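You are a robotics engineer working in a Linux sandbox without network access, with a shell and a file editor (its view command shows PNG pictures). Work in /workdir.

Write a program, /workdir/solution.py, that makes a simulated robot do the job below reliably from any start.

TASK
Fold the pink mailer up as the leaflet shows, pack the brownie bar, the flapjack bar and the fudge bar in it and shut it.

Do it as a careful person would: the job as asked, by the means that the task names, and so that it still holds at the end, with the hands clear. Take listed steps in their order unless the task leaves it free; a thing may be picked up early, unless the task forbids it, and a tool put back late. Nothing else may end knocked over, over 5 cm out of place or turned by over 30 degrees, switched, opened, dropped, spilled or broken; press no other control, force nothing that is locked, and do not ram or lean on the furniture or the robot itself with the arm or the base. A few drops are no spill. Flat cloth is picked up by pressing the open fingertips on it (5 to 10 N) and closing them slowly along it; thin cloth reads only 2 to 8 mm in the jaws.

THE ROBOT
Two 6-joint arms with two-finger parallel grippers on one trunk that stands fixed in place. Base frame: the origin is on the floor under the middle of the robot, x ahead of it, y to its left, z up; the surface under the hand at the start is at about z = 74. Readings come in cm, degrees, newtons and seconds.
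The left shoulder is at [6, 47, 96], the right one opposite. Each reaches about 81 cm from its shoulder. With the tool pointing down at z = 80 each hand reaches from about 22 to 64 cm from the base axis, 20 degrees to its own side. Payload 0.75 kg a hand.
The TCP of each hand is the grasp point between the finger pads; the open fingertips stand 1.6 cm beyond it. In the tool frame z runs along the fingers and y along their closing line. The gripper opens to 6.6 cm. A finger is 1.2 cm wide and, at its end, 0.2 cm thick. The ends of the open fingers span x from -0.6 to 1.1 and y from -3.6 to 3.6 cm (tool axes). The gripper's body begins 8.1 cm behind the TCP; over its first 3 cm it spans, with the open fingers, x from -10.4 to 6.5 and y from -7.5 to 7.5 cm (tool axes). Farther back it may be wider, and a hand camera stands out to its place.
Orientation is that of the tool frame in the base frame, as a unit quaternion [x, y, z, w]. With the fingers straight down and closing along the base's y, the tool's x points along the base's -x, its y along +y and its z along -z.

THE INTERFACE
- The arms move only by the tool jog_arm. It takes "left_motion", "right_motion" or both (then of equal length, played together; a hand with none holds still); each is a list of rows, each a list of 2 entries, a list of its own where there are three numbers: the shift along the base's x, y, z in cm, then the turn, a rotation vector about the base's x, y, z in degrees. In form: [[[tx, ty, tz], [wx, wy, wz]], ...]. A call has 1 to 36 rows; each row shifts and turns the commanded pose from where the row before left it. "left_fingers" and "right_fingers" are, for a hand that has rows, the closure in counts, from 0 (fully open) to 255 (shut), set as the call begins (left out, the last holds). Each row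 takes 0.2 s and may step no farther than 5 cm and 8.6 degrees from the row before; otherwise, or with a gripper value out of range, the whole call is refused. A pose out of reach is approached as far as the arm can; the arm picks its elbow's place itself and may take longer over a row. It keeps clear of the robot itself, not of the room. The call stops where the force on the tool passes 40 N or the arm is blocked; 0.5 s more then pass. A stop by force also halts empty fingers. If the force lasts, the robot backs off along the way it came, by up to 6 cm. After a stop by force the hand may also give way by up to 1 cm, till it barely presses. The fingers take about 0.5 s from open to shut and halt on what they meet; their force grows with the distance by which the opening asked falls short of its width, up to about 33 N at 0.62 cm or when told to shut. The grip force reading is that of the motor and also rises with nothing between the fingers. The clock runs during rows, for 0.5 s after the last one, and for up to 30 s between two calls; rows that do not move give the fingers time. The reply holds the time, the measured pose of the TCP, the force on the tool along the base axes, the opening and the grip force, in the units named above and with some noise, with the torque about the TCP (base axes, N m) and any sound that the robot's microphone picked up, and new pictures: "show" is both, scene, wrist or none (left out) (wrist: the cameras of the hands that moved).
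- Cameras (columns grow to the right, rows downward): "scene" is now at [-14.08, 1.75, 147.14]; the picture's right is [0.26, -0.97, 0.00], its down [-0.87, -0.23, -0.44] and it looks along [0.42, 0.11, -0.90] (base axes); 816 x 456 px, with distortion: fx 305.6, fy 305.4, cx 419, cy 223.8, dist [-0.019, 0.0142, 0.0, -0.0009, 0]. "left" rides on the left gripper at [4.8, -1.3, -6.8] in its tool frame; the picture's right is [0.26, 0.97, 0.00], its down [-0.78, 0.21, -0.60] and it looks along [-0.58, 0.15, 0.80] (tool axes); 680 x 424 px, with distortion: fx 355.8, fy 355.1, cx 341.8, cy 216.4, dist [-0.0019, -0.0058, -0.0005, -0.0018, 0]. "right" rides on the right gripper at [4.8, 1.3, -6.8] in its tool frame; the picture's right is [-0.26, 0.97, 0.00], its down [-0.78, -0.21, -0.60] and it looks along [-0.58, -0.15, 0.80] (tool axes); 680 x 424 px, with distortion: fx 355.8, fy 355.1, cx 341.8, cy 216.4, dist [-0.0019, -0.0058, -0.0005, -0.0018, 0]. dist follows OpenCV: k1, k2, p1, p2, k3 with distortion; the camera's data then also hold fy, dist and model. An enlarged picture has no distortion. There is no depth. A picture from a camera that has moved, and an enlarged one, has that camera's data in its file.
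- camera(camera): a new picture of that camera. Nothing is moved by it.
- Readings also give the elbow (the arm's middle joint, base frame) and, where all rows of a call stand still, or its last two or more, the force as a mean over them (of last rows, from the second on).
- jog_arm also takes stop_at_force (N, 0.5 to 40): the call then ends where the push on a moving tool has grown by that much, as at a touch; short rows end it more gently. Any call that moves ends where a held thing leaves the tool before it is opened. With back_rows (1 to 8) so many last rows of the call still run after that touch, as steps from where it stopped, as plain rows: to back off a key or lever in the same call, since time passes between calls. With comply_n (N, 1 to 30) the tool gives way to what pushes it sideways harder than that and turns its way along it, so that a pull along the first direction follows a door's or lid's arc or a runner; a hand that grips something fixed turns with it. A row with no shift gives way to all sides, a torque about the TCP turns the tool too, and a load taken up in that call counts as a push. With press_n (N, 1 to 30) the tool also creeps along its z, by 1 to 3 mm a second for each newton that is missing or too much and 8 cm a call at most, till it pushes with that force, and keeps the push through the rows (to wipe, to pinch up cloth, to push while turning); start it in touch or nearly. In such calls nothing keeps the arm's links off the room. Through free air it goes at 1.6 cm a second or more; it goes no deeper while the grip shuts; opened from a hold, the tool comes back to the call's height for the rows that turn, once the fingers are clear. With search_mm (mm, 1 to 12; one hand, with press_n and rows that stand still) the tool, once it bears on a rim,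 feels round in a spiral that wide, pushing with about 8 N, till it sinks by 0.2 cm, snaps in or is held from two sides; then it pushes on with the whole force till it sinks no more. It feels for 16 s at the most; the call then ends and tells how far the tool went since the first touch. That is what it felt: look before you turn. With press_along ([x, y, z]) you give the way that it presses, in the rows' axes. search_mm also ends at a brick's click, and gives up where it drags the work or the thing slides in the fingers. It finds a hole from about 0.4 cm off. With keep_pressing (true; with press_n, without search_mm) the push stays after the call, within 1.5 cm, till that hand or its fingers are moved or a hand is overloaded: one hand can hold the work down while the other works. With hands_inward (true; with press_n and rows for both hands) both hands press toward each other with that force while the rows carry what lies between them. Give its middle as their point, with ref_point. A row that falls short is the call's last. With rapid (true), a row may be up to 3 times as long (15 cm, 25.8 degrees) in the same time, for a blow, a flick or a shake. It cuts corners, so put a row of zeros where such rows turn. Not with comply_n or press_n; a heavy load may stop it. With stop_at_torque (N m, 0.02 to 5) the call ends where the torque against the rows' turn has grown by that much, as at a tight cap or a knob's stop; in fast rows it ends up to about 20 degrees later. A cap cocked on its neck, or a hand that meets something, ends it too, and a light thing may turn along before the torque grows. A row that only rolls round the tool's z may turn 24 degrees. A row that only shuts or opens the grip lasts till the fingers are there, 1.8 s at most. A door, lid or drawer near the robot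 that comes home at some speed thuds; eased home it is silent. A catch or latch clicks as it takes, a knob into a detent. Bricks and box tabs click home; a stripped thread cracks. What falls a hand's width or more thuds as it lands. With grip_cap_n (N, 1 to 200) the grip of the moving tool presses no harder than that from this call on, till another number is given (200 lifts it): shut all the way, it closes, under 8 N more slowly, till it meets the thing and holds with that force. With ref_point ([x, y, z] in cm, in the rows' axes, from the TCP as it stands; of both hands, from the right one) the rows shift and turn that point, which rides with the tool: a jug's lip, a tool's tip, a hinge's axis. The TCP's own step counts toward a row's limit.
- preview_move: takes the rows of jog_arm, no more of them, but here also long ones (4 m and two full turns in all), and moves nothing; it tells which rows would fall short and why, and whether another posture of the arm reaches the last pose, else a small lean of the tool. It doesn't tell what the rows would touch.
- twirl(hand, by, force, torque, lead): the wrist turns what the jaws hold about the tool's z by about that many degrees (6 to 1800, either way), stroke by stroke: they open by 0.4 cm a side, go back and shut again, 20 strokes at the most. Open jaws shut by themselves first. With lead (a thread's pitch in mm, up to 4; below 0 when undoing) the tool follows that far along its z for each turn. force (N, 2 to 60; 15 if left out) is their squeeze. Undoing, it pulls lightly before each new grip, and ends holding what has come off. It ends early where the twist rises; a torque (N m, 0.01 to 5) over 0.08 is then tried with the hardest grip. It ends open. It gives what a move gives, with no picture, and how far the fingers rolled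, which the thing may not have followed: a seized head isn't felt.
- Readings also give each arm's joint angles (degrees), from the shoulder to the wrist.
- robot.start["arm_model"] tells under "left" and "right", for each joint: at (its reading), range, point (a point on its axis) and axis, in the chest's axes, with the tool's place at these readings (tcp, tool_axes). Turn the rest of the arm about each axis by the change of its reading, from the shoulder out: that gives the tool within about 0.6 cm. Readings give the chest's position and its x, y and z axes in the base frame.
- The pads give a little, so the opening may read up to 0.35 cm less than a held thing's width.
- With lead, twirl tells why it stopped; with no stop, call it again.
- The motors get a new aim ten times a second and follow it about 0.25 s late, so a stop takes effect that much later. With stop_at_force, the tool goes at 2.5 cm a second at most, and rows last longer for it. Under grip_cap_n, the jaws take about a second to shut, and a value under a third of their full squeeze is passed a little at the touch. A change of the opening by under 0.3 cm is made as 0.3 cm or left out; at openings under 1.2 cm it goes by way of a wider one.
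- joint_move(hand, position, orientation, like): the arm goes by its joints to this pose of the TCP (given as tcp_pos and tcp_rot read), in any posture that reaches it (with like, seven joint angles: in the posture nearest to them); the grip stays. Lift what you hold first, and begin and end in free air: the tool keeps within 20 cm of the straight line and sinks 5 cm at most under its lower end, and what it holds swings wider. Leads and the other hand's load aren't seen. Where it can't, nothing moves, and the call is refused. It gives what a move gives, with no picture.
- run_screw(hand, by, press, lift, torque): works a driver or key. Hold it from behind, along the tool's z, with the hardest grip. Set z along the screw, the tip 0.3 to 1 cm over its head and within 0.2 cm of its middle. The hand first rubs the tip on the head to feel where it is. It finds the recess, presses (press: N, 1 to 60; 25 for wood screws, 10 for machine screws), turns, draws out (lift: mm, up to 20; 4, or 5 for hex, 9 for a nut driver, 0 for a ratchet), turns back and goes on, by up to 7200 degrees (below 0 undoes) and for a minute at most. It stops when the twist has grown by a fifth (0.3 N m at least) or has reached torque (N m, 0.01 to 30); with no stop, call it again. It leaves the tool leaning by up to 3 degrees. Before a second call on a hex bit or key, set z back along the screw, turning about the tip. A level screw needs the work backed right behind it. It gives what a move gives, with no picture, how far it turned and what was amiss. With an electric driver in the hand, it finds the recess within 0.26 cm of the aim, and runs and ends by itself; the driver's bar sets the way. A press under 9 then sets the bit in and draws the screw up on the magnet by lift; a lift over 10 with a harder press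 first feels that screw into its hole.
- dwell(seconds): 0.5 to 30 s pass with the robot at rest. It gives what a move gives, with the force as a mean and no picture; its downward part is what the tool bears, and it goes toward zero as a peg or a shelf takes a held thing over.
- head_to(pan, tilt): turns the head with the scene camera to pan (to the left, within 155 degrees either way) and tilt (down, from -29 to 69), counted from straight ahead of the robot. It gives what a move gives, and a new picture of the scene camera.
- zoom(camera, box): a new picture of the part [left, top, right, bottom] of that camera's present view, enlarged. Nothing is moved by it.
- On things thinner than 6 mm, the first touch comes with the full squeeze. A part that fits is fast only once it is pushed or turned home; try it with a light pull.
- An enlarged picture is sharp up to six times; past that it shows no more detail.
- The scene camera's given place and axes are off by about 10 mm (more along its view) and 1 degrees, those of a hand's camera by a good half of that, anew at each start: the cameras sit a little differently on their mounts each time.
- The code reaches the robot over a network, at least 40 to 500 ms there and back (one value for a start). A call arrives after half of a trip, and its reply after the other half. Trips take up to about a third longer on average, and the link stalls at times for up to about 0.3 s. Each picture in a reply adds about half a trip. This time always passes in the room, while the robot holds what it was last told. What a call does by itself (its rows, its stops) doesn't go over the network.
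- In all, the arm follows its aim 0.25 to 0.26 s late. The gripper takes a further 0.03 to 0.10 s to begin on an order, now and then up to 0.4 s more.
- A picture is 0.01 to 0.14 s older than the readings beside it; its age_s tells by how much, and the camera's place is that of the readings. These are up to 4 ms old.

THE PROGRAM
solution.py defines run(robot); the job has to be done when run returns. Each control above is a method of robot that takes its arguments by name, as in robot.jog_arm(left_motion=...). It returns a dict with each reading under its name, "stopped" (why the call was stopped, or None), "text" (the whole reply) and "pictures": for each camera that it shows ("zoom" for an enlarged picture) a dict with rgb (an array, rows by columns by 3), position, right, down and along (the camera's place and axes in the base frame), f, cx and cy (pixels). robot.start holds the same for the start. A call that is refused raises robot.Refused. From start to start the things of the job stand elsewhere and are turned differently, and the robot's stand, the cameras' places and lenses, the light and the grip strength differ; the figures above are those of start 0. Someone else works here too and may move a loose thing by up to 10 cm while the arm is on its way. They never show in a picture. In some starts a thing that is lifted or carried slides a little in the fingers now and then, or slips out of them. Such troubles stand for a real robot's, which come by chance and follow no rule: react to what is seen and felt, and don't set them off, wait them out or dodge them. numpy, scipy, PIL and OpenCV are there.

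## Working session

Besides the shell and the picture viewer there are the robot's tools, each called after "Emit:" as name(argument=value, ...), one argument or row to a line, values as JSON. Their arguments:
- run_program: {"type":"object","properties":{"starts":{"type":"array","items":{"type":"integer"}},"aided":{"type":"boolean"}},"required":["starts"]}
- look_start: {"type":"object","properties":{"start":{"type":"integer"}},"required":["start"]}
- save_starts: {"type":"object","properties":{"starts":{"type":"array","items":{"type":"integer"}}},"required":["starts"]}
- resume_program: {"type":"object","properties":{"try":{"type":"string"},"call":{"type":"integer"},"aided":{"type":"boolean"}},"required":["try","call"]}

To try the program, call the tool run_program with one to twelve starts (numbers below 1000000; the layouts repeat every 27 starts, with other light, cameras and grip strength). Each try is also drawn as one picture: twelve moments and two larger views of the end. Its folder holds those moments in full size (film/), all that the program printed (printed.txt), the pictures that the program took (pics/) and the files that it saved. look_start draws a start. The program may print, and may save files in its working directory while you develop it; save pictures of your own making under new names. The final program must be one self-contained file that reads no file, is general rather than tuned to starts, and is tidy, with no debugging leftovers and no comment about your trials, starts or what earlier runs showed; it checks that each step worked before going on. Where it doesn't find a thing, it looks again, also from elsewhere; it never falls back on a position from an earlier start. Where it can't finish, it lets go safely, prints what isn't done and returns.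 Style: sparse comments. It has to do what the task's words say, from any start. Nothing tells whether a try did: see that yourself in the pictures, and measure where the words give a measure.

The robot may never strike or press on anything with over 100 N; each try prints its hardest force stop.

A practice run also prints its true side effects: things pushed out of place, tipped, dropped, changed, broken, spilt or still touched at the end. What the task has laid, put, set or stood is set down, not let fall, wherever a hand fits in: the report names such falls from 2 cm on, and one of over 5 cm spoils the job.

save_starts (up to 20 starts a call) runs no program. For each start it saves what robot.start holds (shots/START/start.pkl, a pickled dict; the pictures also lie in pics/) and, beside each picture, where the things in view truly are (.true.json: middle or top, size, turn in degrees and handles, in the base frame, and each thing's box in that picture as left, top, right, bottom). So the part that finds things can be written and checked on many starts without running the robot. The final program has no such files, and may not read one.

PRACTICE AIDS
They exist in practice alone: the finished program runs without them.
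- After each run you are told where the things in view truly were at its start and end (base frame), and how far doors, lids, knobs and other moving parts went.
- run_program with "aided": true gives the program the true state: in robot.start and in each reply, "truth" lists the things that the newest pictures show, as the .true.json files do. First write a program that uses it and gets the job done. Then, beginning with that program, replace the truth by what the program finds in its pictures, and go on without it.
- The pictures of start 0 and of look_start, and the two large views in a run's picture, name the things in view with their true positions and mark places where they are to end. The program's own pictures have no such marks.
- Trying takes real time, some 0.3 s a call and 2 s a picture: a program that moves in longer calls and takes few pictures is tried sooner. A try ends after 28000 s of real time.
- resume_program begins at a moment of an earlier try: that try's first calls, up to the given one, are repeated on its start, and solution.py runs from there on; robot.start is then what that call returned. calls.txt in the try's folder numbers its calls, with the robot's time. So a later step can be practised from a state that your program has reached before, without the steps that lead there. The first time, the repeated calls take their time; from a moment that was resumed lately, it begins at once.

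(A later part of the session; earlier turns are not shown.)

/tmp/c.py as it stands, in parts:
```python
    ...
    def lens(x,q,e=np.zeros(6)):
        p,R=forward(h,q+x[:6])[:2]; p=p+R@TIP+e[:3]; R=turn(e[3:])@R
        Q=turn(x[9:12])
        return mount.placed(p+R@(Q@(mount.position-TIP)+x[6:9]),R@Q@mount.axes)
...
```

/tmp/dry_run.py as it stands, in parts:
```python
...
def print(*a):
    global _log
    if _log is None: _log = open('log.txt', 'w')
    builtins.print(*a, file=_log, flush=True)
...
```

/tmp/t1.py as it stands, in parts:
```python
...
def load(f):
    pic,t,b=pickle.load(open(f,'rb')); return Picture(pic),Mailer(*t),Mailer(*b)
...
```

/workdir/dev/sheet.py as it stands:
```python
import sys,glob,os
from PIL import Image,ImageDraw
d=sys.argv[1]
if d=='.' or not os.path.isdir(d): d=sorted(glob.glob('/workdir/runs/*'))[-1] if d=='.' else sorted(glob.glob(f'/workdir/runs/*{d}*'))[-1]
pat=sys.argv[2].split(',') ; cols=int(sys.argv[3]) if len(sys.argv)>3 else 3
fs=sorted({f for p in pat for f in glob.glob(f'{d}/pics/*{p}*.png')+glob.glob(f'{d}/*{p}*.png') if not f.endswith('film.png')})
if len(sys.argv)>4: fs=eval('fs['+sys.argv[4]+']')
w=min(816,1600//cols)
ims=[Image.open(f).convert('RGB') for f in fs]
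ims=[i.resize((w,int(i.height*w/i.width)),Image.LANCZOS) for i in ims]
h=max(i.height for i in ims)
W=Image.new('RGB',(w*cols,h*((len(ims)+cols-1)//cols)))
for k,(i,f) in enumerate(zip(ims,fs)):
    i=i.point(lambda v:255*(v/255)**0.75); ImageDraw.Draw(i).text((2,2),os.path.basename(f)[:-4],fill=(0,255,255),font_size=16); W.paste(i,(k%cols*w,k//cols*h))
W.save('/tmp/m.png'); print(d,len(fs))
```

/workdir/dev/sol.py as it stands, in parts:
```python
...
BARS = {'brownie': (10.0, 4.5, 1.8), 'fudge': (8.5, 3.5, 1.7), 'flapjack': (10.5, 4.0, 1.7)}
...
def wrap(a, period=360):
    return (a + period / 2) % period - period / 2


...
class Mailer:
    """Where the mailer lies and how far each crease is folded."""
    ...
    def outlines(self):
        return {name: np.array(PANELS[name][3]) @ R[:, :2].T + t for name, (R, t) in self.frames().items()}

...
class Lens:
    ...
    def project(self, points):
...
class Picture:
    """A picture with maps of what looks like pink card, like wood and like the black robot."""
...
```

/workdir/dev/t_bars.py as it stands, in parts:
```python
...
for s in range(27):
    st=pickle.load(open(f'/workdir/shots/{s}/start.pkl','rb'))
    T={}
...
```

```bash
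cd /workdir; d=$(ls -d runs/* | tail -1); cat $d/log.txt | cut -c1-210 | sed 's/  */ /g' | tail -90; cd $d; python3 ../../dev/sheet.py . zoom 4
```

```text
#418 t1023 jog_ | r [-4.44 -9.4 8.64] e[-0.07 -0.07 0.29] F[-4. -9. 3.] w3.04/0
#419 t1025 jog_ | r [-2.5 -9.38 4.23] e[-0.1 -0.05 -0.07] F[-6. -9. 4.] w3.04/0
#420 t1027 jog_ | r [-2.38 -9.3 4.19] e[ 0.02 0.03 -0.11] F[-2. -4. 3.] w0.58/19
#423 t1034 jog_ | l [10.11 16. 12.89] e[-0.22 0.03 0.17] F[-12. 3. 3.] w4.59/0
#424 t1037 jog_ | l [ 4.93 9.15 11.08] e[ 0.29 0.4 -0.37] F[-9. 6. 2.] w4.59/0
#425 t1037 zoom
 ## [[42.3, 1.8, 74.1] 0 t0] F=89 Lid=1.5 lfe=90 lo=90 lt=88 li=92 ro=90 rt=90 ri=91 lw=91
#426 t1039 jog_ | l [ 4.48 7.09 11.72] e[-0.15 0.14 -0.23] F[-9. 4. -1.] w3.81/0
#427 t1041 jog_ | l [ 5.84 6.97 12.07] e[-0.29 0.02 0.1 ] F[-11. 5. 3.] w0.36/23
#428 t1043 jog_ | l [ 3.11 6.78 11.88] e[-0.23 -0.17 -0.05] F[12. -3. -6.] w6.60/0
#429 t1043 zoom
 ## [[42.3, 1.8, 74.1] 0 t0] F=89 Lid=0.3 T=66 lfe=90 lo=90 lt=88 li=92 ro=90 rt=90 ri=91 lw=91
#430 t1046 jog_ | l [ 0.29 17.62 18.15] e[ 0.02 -0.12 0.15] F[11. -1. -4.] w6.60/0
#431 t1048 jog_ | r [-2.34 -9.37 4.15] e[ 0.06 -0.04 -0.15] F[-5. -8. 2.] w2.98/0
#432 t1050 jog_ | r [-5.95 -9.45 11.36] e[-0.05 -0.12 -0.13] F[ 5. 12. -4.] w2.98/0
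#435 t1054 zoom
 ## [[42.3, 1.8, 74.1] 0 t0] Lid=1.3 T=66 lfe=90 lt=88 lw=91
 survey [41.73 1.88 -0.46] off [-0.57 0.08 -0.46] (247, 0) Lid:5 lw:93
#438 t1062 jog_ | l [-4.63 9.29 8.42] e[-0.26 -0.04 0.07] F[-6. 8. 2.] w2.99/0
#439 t1063 jog_ | l [-2.69 9.28 4.41] e[-0.29 -0.05 0.11] F[-5. 8. 3.] w2.99/0
#440 t1066 jog_ | l [-2.34 9.21 4.3 ] e[ 0.06 -0.12 0. ] F[-4. 6. 3.] w0.58/19
#443 t1073 jog_ | r [ 9.94 -16.07 12.71] e[-0.03 -0.1 -0.23] F[-10. -5. 3.] w4.57/0
#444 t1077 jog_ | r [ 4.8 -9.05 11.2 ] e[ 0.43 -0.3 -0.16] F[-9. -7. 4.] w4.57/0
#445 t1079 jog_ | r [ 4.33 -7.09 11.89] e[-0. -0.14 0.03] F[-10. -7. 3.] w3.79/0
#446 t1080 jog_ | r [ 5.8 -6.92 12.05] e[-0.03 0.03 0.09] F[-12. -6. 3.] w0.32/25
#447 t1089 dwel
#448 t1091 jog_ | r [ 2.94 -6.89 11.79] e[-0.09 0.06 0.03] F[11. 5. -6.] w6.60/0
#449 t1094 jog_ | r [ -0.44 -17.67 18.08] e[-0.12 0.18 0.26] F[10. 2. -4.] w6.60/0
#450 t1095 jog_ | l [-2.26 9.22 4.25] e[ 0.14 -0.11 -0.05] F[-3. 4. 1.] w2.98/0
#451 t1097 jog_ | l [-6.07 9.16 11.17] e[-0.16 -0.17 -0.32] F[ 5. -10. -4.] w2.98/0
#454 t1101 zoom
 ## [[42.5, 1.8, 74.1] 0 t0] T=66 lt=88 rt=90 lw=91 rw=103
 survey [41.9 1.89 -0.49] off [-0.6 0.09 -0.49] (259, 1) Lid:5 rw:103
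=== checkpoint k at call 454
#457 t1110 jog_ | l [ 6.02 6.75 18.66] e[-0.19 -0.39 -0.64] F[20. -7. -4.] w6.58/0
#458 t1115 jog_ | l [-2.17 3.39 13.67] e[0.61 0.39 0.25] F[13. -9. -1.] w6.60/1
 near l rows shut_lid B89 rail/tuck=0.3
#459 t1115 zoom
 ## [[42.4, 1.9, 74.1] 1 t0] F=89 B=91 Lid=38 T=75 lfe=90 lo=90 lt=88 li=92 rt=90 lw=91 rw=103
#460 t1117 jog_ | l [-2.4 2.96 12.99] e[-0.08 -0.04 0.05] F[ 11. -10. 0.] w5.51/0
#461 t1118 jog_ | l [-2.31 2.81 12.64] e[-0.28 -0.19 0.04] F[11. -9. -2.] w5.02/0
#462 t1120 jog_ | l [-2.02 2.71 12.32] e[-0.36 -0.29 -0.01] F[ 9. -9. -1.] w4.33/1
#463 t1120 zoom
 ## [[42.2, 1.9, 74.1] 2 t0] F=89 B=91 Lid=42 T=113 lfe=90 lo=90 lt=88 li=92 rt=90 lw=91 rw=103
#464 t1123 jog_ | l [-3.71 2.85 8.97] e[-0.38 -0.15 0.19] F[-0. -2. 4.] w4.28/1
#465 t1123 zoom
 ## [[42.3, 1.9, 74.1] 2 t0] F=90 B=91 Lid=65 T=112 rfe=90 lo=90 lt=88 li=92 rt=90 lw=91 rw=103
#466 t1124 jog_ | l [-3.89 2.91 8.46] e[-0.11 -0.09 -0.01] F[ 1. -2. 5.] w5.41/1
#467 t1125 jog_ | l [-3.96 3.09 8.25] e[0.33 0.09 0.11] F[ 2. -3. 5.] w6.60/0
#468 t1125 zoom
 ## [[42.3, 1.9, 74.1] 2 t0] F=89 B=91 Lid=63 T=104 rfe=90 lo=90 lt=88 li=92 rt=90 lw=91 rw=102
#469 t1129 jog_ | l [-5.53 3.39 5.72] e[-0.07 0.39 -0.4 ] F[-5. 4. 3.] w6.60/0
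#470 t1129 zoom
 ## [[42.2, 2.0, 74.1] 2 t0] F=89 B=91 Lid=90 T=89 rfe=90 lo=90 lt=88 li=92 rt=90 lw=91 rw=102
#471 t1132 jog_ | l [-7.01 6. 13.75] e[ 0.08 0.6 -0.25] F[ 6. -9. -3.] w6.60/0
#473 t1133 zoom
 ## [[42.2, 2.0, 74.1] 2 t0] lfe=90 lo=90 lt=88 li=92 rt=90 lw=91
 survey [41.47 2. 1.75] off [-0.73 0. -0.25] (210, 2) Lid:94
=== checkpoint l at call 473
#474 t1145 dwel
#475 t1145 zoom
 ## [[42.2, 2.0, 74.1] 2 t0] lfe=90 lo=90 lt=88 li=92 rt=90 lw=91
/workdir/runs/061_start26 12
```

View /tmp/m.png

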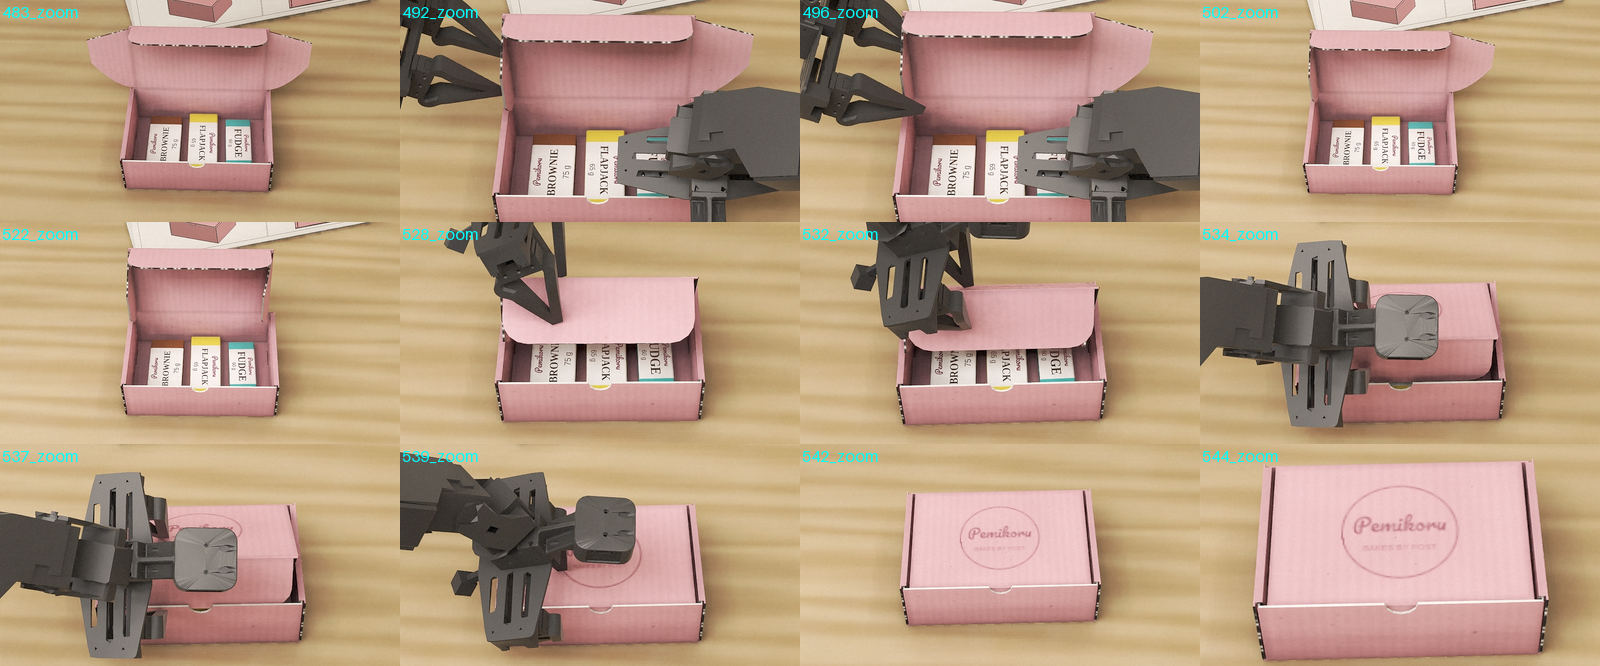

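```bash
cd /workdir
mkdir -p bak; cp -r dev bak/dev_061; ls runs/034_start26 | head -30; for r in 034 048 050; do echo "== $r"; f=$(ls runs/${r}_start26/solution.py 2>/dev/null); [ -n "$f" ] && tail -32 $f | cut -c1-220; done; grep -v "^#" runs/034_start26/log.txt | cut -c1-220 | head -40; cat dev/build.sh dev/lg.sh
```

```text
019_fit_left.png
019_fit_right.png
024_fit_left.png
024_fit_right.png
069_fit_left.png
calls.txt
ck_a.pkl
ck_b.pkl
film
film.png
log.txt
pics
printed.txt
solution.py
== 034
            r.update({h+'_tcp_pos':p,h+'_tcp_rot':Rotation.from_matrix(R).as_quat(),h+'_joint angles':np.insert(q,2,0),h+'_grip_width':s.w[h],h+'_grip_force':5,h+'_contact_force':[0,0,0],h+'_torque':[0,0,0]})
        return r
    def joint_move(s,hand,like,**k): s.q[hand]=np.delete(like,2); return s.reply()
    def jog_arm(s,**k):
        for h,a in s.rig.arms.items():
            if h+'_motion' in k: s.q[h]=a.wanted
            if h+'_fingers' in k: s.w[h]=6.6*(1-k[h+'_fingers']/255)
        return s.reply()
    def __getattr__(s,n): return lambda **k: s.reply()
def dry(cls,mailer):
    global print,snap
    print=builtins.print; snap=lambda *a,**k:None
    class S: start=pickle.load(open('/workdir/shots/26/start.pkl','rb'))
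    g=cls(S); g.mailer=mailer; DBG.update(check=True,quiet=True)
    for a in g.arms.values(): a.wanted=np.r_[PARK,0,80,0]; a.learn_lag=lambda:None
    g.robot=Dry(g); g.look=lambda *a,**k:[100]
    return g
def run(robot):
    g=Folder(robot); L,R=g.arms.values(); DBG['check']=True
    DBG['truth'].update({t['name']:t for t in robot.start['truth']})
    g.find_mounts(robot.start['pictures'])
    g.find_mailer()
    g.calibrate(FIRST_VIEWS,(70,50,35,24,16,8))
    target=Mailer(27,4,0)
    g.drag(target,g.flat_spots(target))
    g.calibrate(CLOSE_VIEWS,(24,16,8,4))
    g.views=[]
    g.park(R)
    checkpoint(g,'a')
    g.pry(L,'left wing',(18.6,14.35),EY,DOWN,28)
    snap(g,(18,10,0))
    checkpoint(g,'b')
== 048
    g.mailer=m.changed(offset)

def report(g,picture,spans,good,bad):
    m=g.mailer; t=true_mailer() if 'pink mailer' in DBG['truth'] else m; sh={v:SHORT[k] for k,v in LONG.items()}
    print('   survey',vec(m.x,m.y,m.yaw),'off',t.way_to(m),(int(good),int(bad)),' '.join(f"{sh[k]}:{m.folds[k]:.0f}" for k in spans))
    pickle.dump((picture.rgb,vars(picture.lens),(t.x,t.y,t.yaw,t.folds),(m.x,m.y,m.yaw,m.folds)),open(f"sw_{DBG['n']:03d}.pkl",'wb'))

def steps(g):
    L,R=g.arms.values()
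    sp={'back':(40,110),'front':(0,120)}
    for h in SIDE: sp|={h+' back ear':(-45,120),h+' front ear':(-45,120)}
    def centre():
        w=g.mailer.way_to(Mailer(40.7,0,0))
        if abs(w[0])>0.9 or abs(w[1])>2.5 or abs(w[2])>4:
            g.drag(Mailer(41,0,0),g.outer_spots(L,R)); g.survey(sp)
    g.raise_back(Mailer(41,1,0)); g.survey(sp)
    checkpoint(g,'c')
    if g.mailer.folds['back']<75: return
    g.raise_front(); g.survey(sp)
    checkpoint(g,'d')
    for a,b in ((L,R),(R,L)):
        for end in ('back','front'):
            centre()
            g.turn_ear(a,b,end); g.survey(sp)
            if g.mailer.folds[f'{a.hand} {end} ear']<75: return
    checkpoint(g,'f')
    g.roll_side(L,R); g.survey(sp|{'left outer':(30,95),'left top':(0,100),'left inner':(30,120)},[{'left outer':50,'left top':35,'left inner':70},{'left top':90,'left inner':90}])
    checkpoint(g,'g')
def run(robot):
    g=restore(robot,'../035_start26/ck_b.pkl'); g.__class__=Walls
    g.overview(); g.align_scene()
    steps(g)
== 050
    return g

def survey(g,offset=(-0.6,-0.3,0.1)):
    """debug stand-in for the estimator: takes the truth, and saves the picture with it"""
    for a in g.arms.values(): g.park(a)
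    if isinstance(g.robot,Dry): return
    g.call('camera',camera='scene')
    r=snap(g,(2,0,8),125); m=true_mailer()
    pickle.dump((r['pictures']['zoom'],(m.x,m.y,m.yaw,m.folds),(g.mailer.x,g.mailer.y,g.mailer.yaw,g.mailer.folds)),open(f"sv_{DBG['n']:03d}.pkl",'wb'))
    g.mailer=m.changed(offset)

def report(g,picture,spans,good,bad):
    m=g.mailer; t=true_mailer() if 'pink mailer' in DBG['truth'] else m; sh={v:SHORT[k] for k,v in LONG.items()}
    print('   survey',vec(m.x,m.y,m.yaw),'off',t.way_to(m),(int(good),int(bad)),' '.join(f"{sh[k]}:{m.folds[k]:.0f}" for k in spans))
    pickle.dump((picture.rgb,vars(picture.lens),(t.x,t.y,t.yaw,t.folds),(m.x,m.y,m.yaw,m.folds)),open(f"sw_{DBG['n']:03d}.pkl",'wb'))

def steps(g):
    L,R=g.arms.values()
    sp={'back':(40,110),'front':(0,120)}
    for h in SIDE: sp|={h+' back ear':(-45,120),h+' front ear':(-45,120)}
    g.survey(sp)
    g.square_wall(R,'front'); g.survey(sp)
    g.square_wall(L,'back'); g.survey(sp)
    checkpoint(g,'f')
    g.roll_side(L,R); g.survey(sp|{'left outer':(0,95),'left top':(0,100),'left inner':(0,120)},[{'left outer':50,'left top':35,'left inner':70},{'left top':90,'left inner':90}])
    checkpoint(g,'g')
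def run(robot):
    g=restore(robot,'../049_start26/ck_f.pkl'); g.__class__=Walls
    DBG['n']=231
    for a in g.arms.values(): a.read(robot.start); a.settle()
    g.mailer=Mailer(41.1,.32,-1.8,g.mailer.folds|{'left inner':10,'front':84})
    steps(g)
      ## [[31.5, -3.0, 74.1] 3 t0] 
   found 0.87217283 [33.09 -2.51  2.44]
      ## [[31.5, -3.0, 74.1] 3 t0] 
      ## [[31.5, -3.0, 74.1] 3 t0] 
      ## [[31.5, -3.0, 74.1] 3 t0] 
[ 1.45  0.22 -0.03 -5.51  1.38 -3.4  -0.03 -0.37 -0.11  0.1   0.48  0.05 -0.04 -0.11  0.   -0.8   2.57 -1.09  0.05  0.37 -0.24 -0.19  0.38 -0.02 -1.85 -0.23 -0.11] [93, 53, 76, 91, 25, 69] [31.24 -2.74  2.33]
      ## [[31.5, -3.0, 74.1] 3 t0] 
   look [ 0.1  -0.04 -0.32] arm [-0.    0.07  0.02] [6, 11] {} [31.34 -2.78  2.01]
      ## [[28.6, 2.6, 74.1] 1 t0] 
   look [ 1.37 -1.25  0.32] arm [-0.    0.08  0.01] [6, 13] {} [28.37  2.75  0.32]
      ## [[28.6, 2.6, 74.1] 1 t0] 
      ## [[28.6, 2.6, 74.1] 1 t0] 
      ## [[28.6, 2.6, 74.1] 1 t0] 
      ## [[28.6, 2.6, 74.1] 1 t0] 
      ## [[28.6, 2.6, 74.1] 1 t0] 
      ## [[28.6, 2.6, 74.1] 1 t0] 
[ 1.68  0.33 -0.32 -5.55  1.89 -3.1  -0.04 -0.38 -0.1   0.3   0.2  -0.01 -0.08  0.03  0.05 -0.86  2.73 -1.18  0.04  0.38 -0.04 -0.3   0.35  0.   -0.15 -0.13  0.1  -0.21 -0.11  0.62] [93, 44, 76, 91, 24, 70, 38, 51, 114, 
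=== checkpoint a at call 65
      ## [[28.6, 2.6, 74.1] 1 t0] 
   look [ 0.04  0.05 -0.15] arm [-0.   -0.    0.03] [32] {} [28.2   2.69  0.78]
      ## [[28.5, 2.6, 74.1] 1 t0] lw=6.3
      ## [[28.5, 2.6, 74.1] 1 t0] lw=6.3
=== checkpoint b at call 76
#!/bin/bash
cd /workdir; cat dev/p[0-9]_*.py > dev/sol.py
if [ -n "$1" ]; then cat dev/sol.py dev/debug.py "$@" > solution.py; else cp dev/sol.py solution.py; fi
#!/bin/bash
# compact log of the last run (or of the run matching $2): last $1 lines; $3 = grep filter
d=$(ls -d /workdir/runs/*${2}* | tail -1); echo $d
python3 - "$d" "${1:-40}" "${3:-.}" <<'P'
import sys,re
t=open(sys.argv[1]+'/log.txt').read()
t=re.sub(r'\n +## ',' ## ',t); t=re.sub(r' +',' ',t); t=t.replace('[ ','[').replace(' ]',']').replace('jog_ | ','').replace(', 74.1]',']').replace('np.float64','')
t=re.sub(r'#\d+ t\d+ came.*\n','',t); t=re.sub(r' t\d+ ',' ',t); t=t.replace('. ',' ').replace('.]',']')
t=re.sub(r' \w+=-?[0-2]\.\d\b','',t); t=re.sub(r' arm \[[^\]]*\]','',t); t=t.replace(' {}','').replace(' t0]',']')
L=[l for l in t.split('\n') if l and 'near l rows' not in l and 'near r rows' not in l and re.search(sys.argv[3],l)]
if sys.argv[3]!='.': L=[re.sub(r' [lr] \[.*##',' ##',l) if '##' in l and 'STOP' not in l and '!!' not in l else l for l in L]
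print('\n'.join(l[:200] for l in L[-int(sys.argv[2]):]))
P
```

```bash
cd /workdir; cat > /tmp/t.py <<'E'
import json,pickle,numpy as np
from sol import *
np.set_printoptions(precision=0,suppress=True,linewidth=220)
ims=[]
for s in range(27):
    T={}
    for cam in ('left','right','scene'):
        d=json.load(open(f'/workdir/shots/{s}/pics/000_{cam}.true.json')); d=d if isinstance(d,list) else d['things']
        T.update({t['name']:t for t in d})
    m=T['pink mailer']
    oth=[k for k in T if 'mailer' not in k and 'bar' not in k]
    print(s,np.r_[m['centre'][:2],wrap(m['yaw']+90)],*[np.r_[T[b+' bar']['centre'][:2],wrap(T[b+' bar']['yaw'],180)] for b in BARS],[(k,T[k].get('centre')) for k in oth])
E
dev/py /tmp/t.py
```

```text
0 [ 26.   6. -17.] [40. 37. 27.] [ 40. -25.  76.] [ 34. -38.  20.] []
1 [ 34. -12. -22.] [ 40.  32. -27.] [ 58. -20. -29.] [ 47. -37.  50.] []
2 [29. -7. 22.] [45. 19. 19.] [ 52. -30.  87.] [ 35. -37. -76.] []
3 [37. 16. 34.] [ 32.  46. -63.] [ 43. -27.  85.] [ 50. -16. -18.] []
4 [25.  0. -5.] [33. 35. 55.] [ 48. -19. -43.] [ 36. -27.  -1.] []
5 [ 32.  -8. -25.] [ 26.  38. -62.] [ 46. -33.  -3.] [ 30. -35.  12.] []
6 [31. -1.  4.] [ 56.  23. -68.] [ 60. -19.  11.] [ 53. -33. -45.] []
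7 [34.  2. -4.] [ 51.  26. -84.] [ 46. -28.   9.] [ 55. -37.  18.] []
8 [30.  2. 11.] [ 39.  27. -19.] [ 54. -30.  83.] [ 41. -35. -56.] []
9 [31.  4. 15.] [ 32.  32. -50.] [ 58. -27. -76.] [ 36. -30. -43.] []
10 [ 26.  -2. -37.] [ 40.  29. -44.] [ 52. -23.  -9.] [ 41. -34.  25.] []
11 [ 36.  -5. -21.] [ 36.  25. -60.] [ 49. -40. -66.] [ 29. -39.  60.] []
12 [28.  1. -3.] [35. 46. 27.] [ 34. -24.  15.] [ 27. -40.  85.] []
13 [29. -1. 20.] [ 38.  31. -49.] [ 48. -27. -24.] [ 37. -34.  42.] []
14 [29.  8. 25.] [ 42.  37. -67.] [ 46. -17. -43.] [ 63. -17.  74.] []
15 [33.  3. 39.] [51. 46. 58.] [ 53. -24. -42.] [ 28. -22.  17.] []
16 [ 32.   9. -22.] [45. 35. 21.] [ 57. -24.  69.] [ 47. -21.  78.] []
17 [ 27. -14. -23.] [ 42.  22. -78.] [ 60. -26. -35.] [ 54. -42.  -7.] []
18 [31. -3. 32.] [35. 40. 71.] [ 41. -41.  51.] [ 24. -31.  69.] []
19 [30.  4.  7.] [39. 38. 80.] [ 54. -22. -69.] [ 40. -21. -69.] []
20 [ 30.  -2. -28.] [ 31.  36. -20.] [ 45. -32.  16.] [ 60. -37.  45.] []
21 [32.  3. 29.] [44. 33. -8.] [ 51. -30.   0.] [ 26. -38. -23.] []
22 [ 34.  -6. -23.] [42. 41. 73.] [ 55. -34. -38.] [ 49. -22. -74.] []
23 [29.  4. 19.] [48. 35. 63.] [ 59. -33. -87.] [ 36. -31.  15.] []
24 [32. 11.  1.] [ 52.  31. -16.] [ 54. -15. -41.] [ 30. -31.  49.] []
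25 [ 27.  -6. -10.] [ 37.  28. -38.] [ 52. -25.  36.] [ 35. -40.  36.] []
26 [32. -3.  3.] [ 33.  33. -36.] [ 51. -32. -71.] [ 30. -34.  31.] []
```

```bash
cd /workdir; cat > /tmp/t.py <<'E'
import json,pickle,numpy as np
from sol import *
ims=[]
k=2.4
X,Y=np.meshgrid(np.arange(85,8,-1/k),np.arange(68,-68,-1/k),indexing='ij')
def px(p): return np.round(np.c_[(68-p[:,1])*k,(85-p[:,0])*k]*8).astype(np.int32)
for s in range(27):
    st=pickle.load(open(f'/workdir/shots/{s}/start.pkl','rb'))
    P=Picture(st['pictures']['scene'])
    uv=P.lens.project(np.c_[X.ravel(),Y.ravel(),np.full(X.size,74)]).reshape(*X.shape,2).astype(np.float32)
    im=cv2.remap(P.rgb,uv[...,0],uv[...,1],cv2.INTER_LINEAR)
    for o in Mailer(27.3,3.3,5).outlines().values(): cv2.polylines(im,[px(o)],True,(0,0,255),1,cv2.LINE_AA,3)
    cv2.polylines(im,[px(np.array([(18,-33),(58,-33),(58,36),(18,36.)]))],True,(0,255,0),1,cv2.LINE_AA,3)
    for x in (28,40,52):
        for y in (44,-44): cv2.circle(im,tuple(px(np.array([[x,y]]))[0]),8*12,(255,0,0),1,cv2.LINE_AA,3)
    cv2.putText(im,str(s),(2,14),0,0.5,(255,255,0),2); ims.append(im)
ims+= [0*im]*3
cv2.imwrite('/tmp/m.png',np.vstack([np.hstack(ims[i:i+5]) for i in range(0,30,5)])[...,::-1])
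E
dev/py /tmp/t.py
```

```text
(no output)
```

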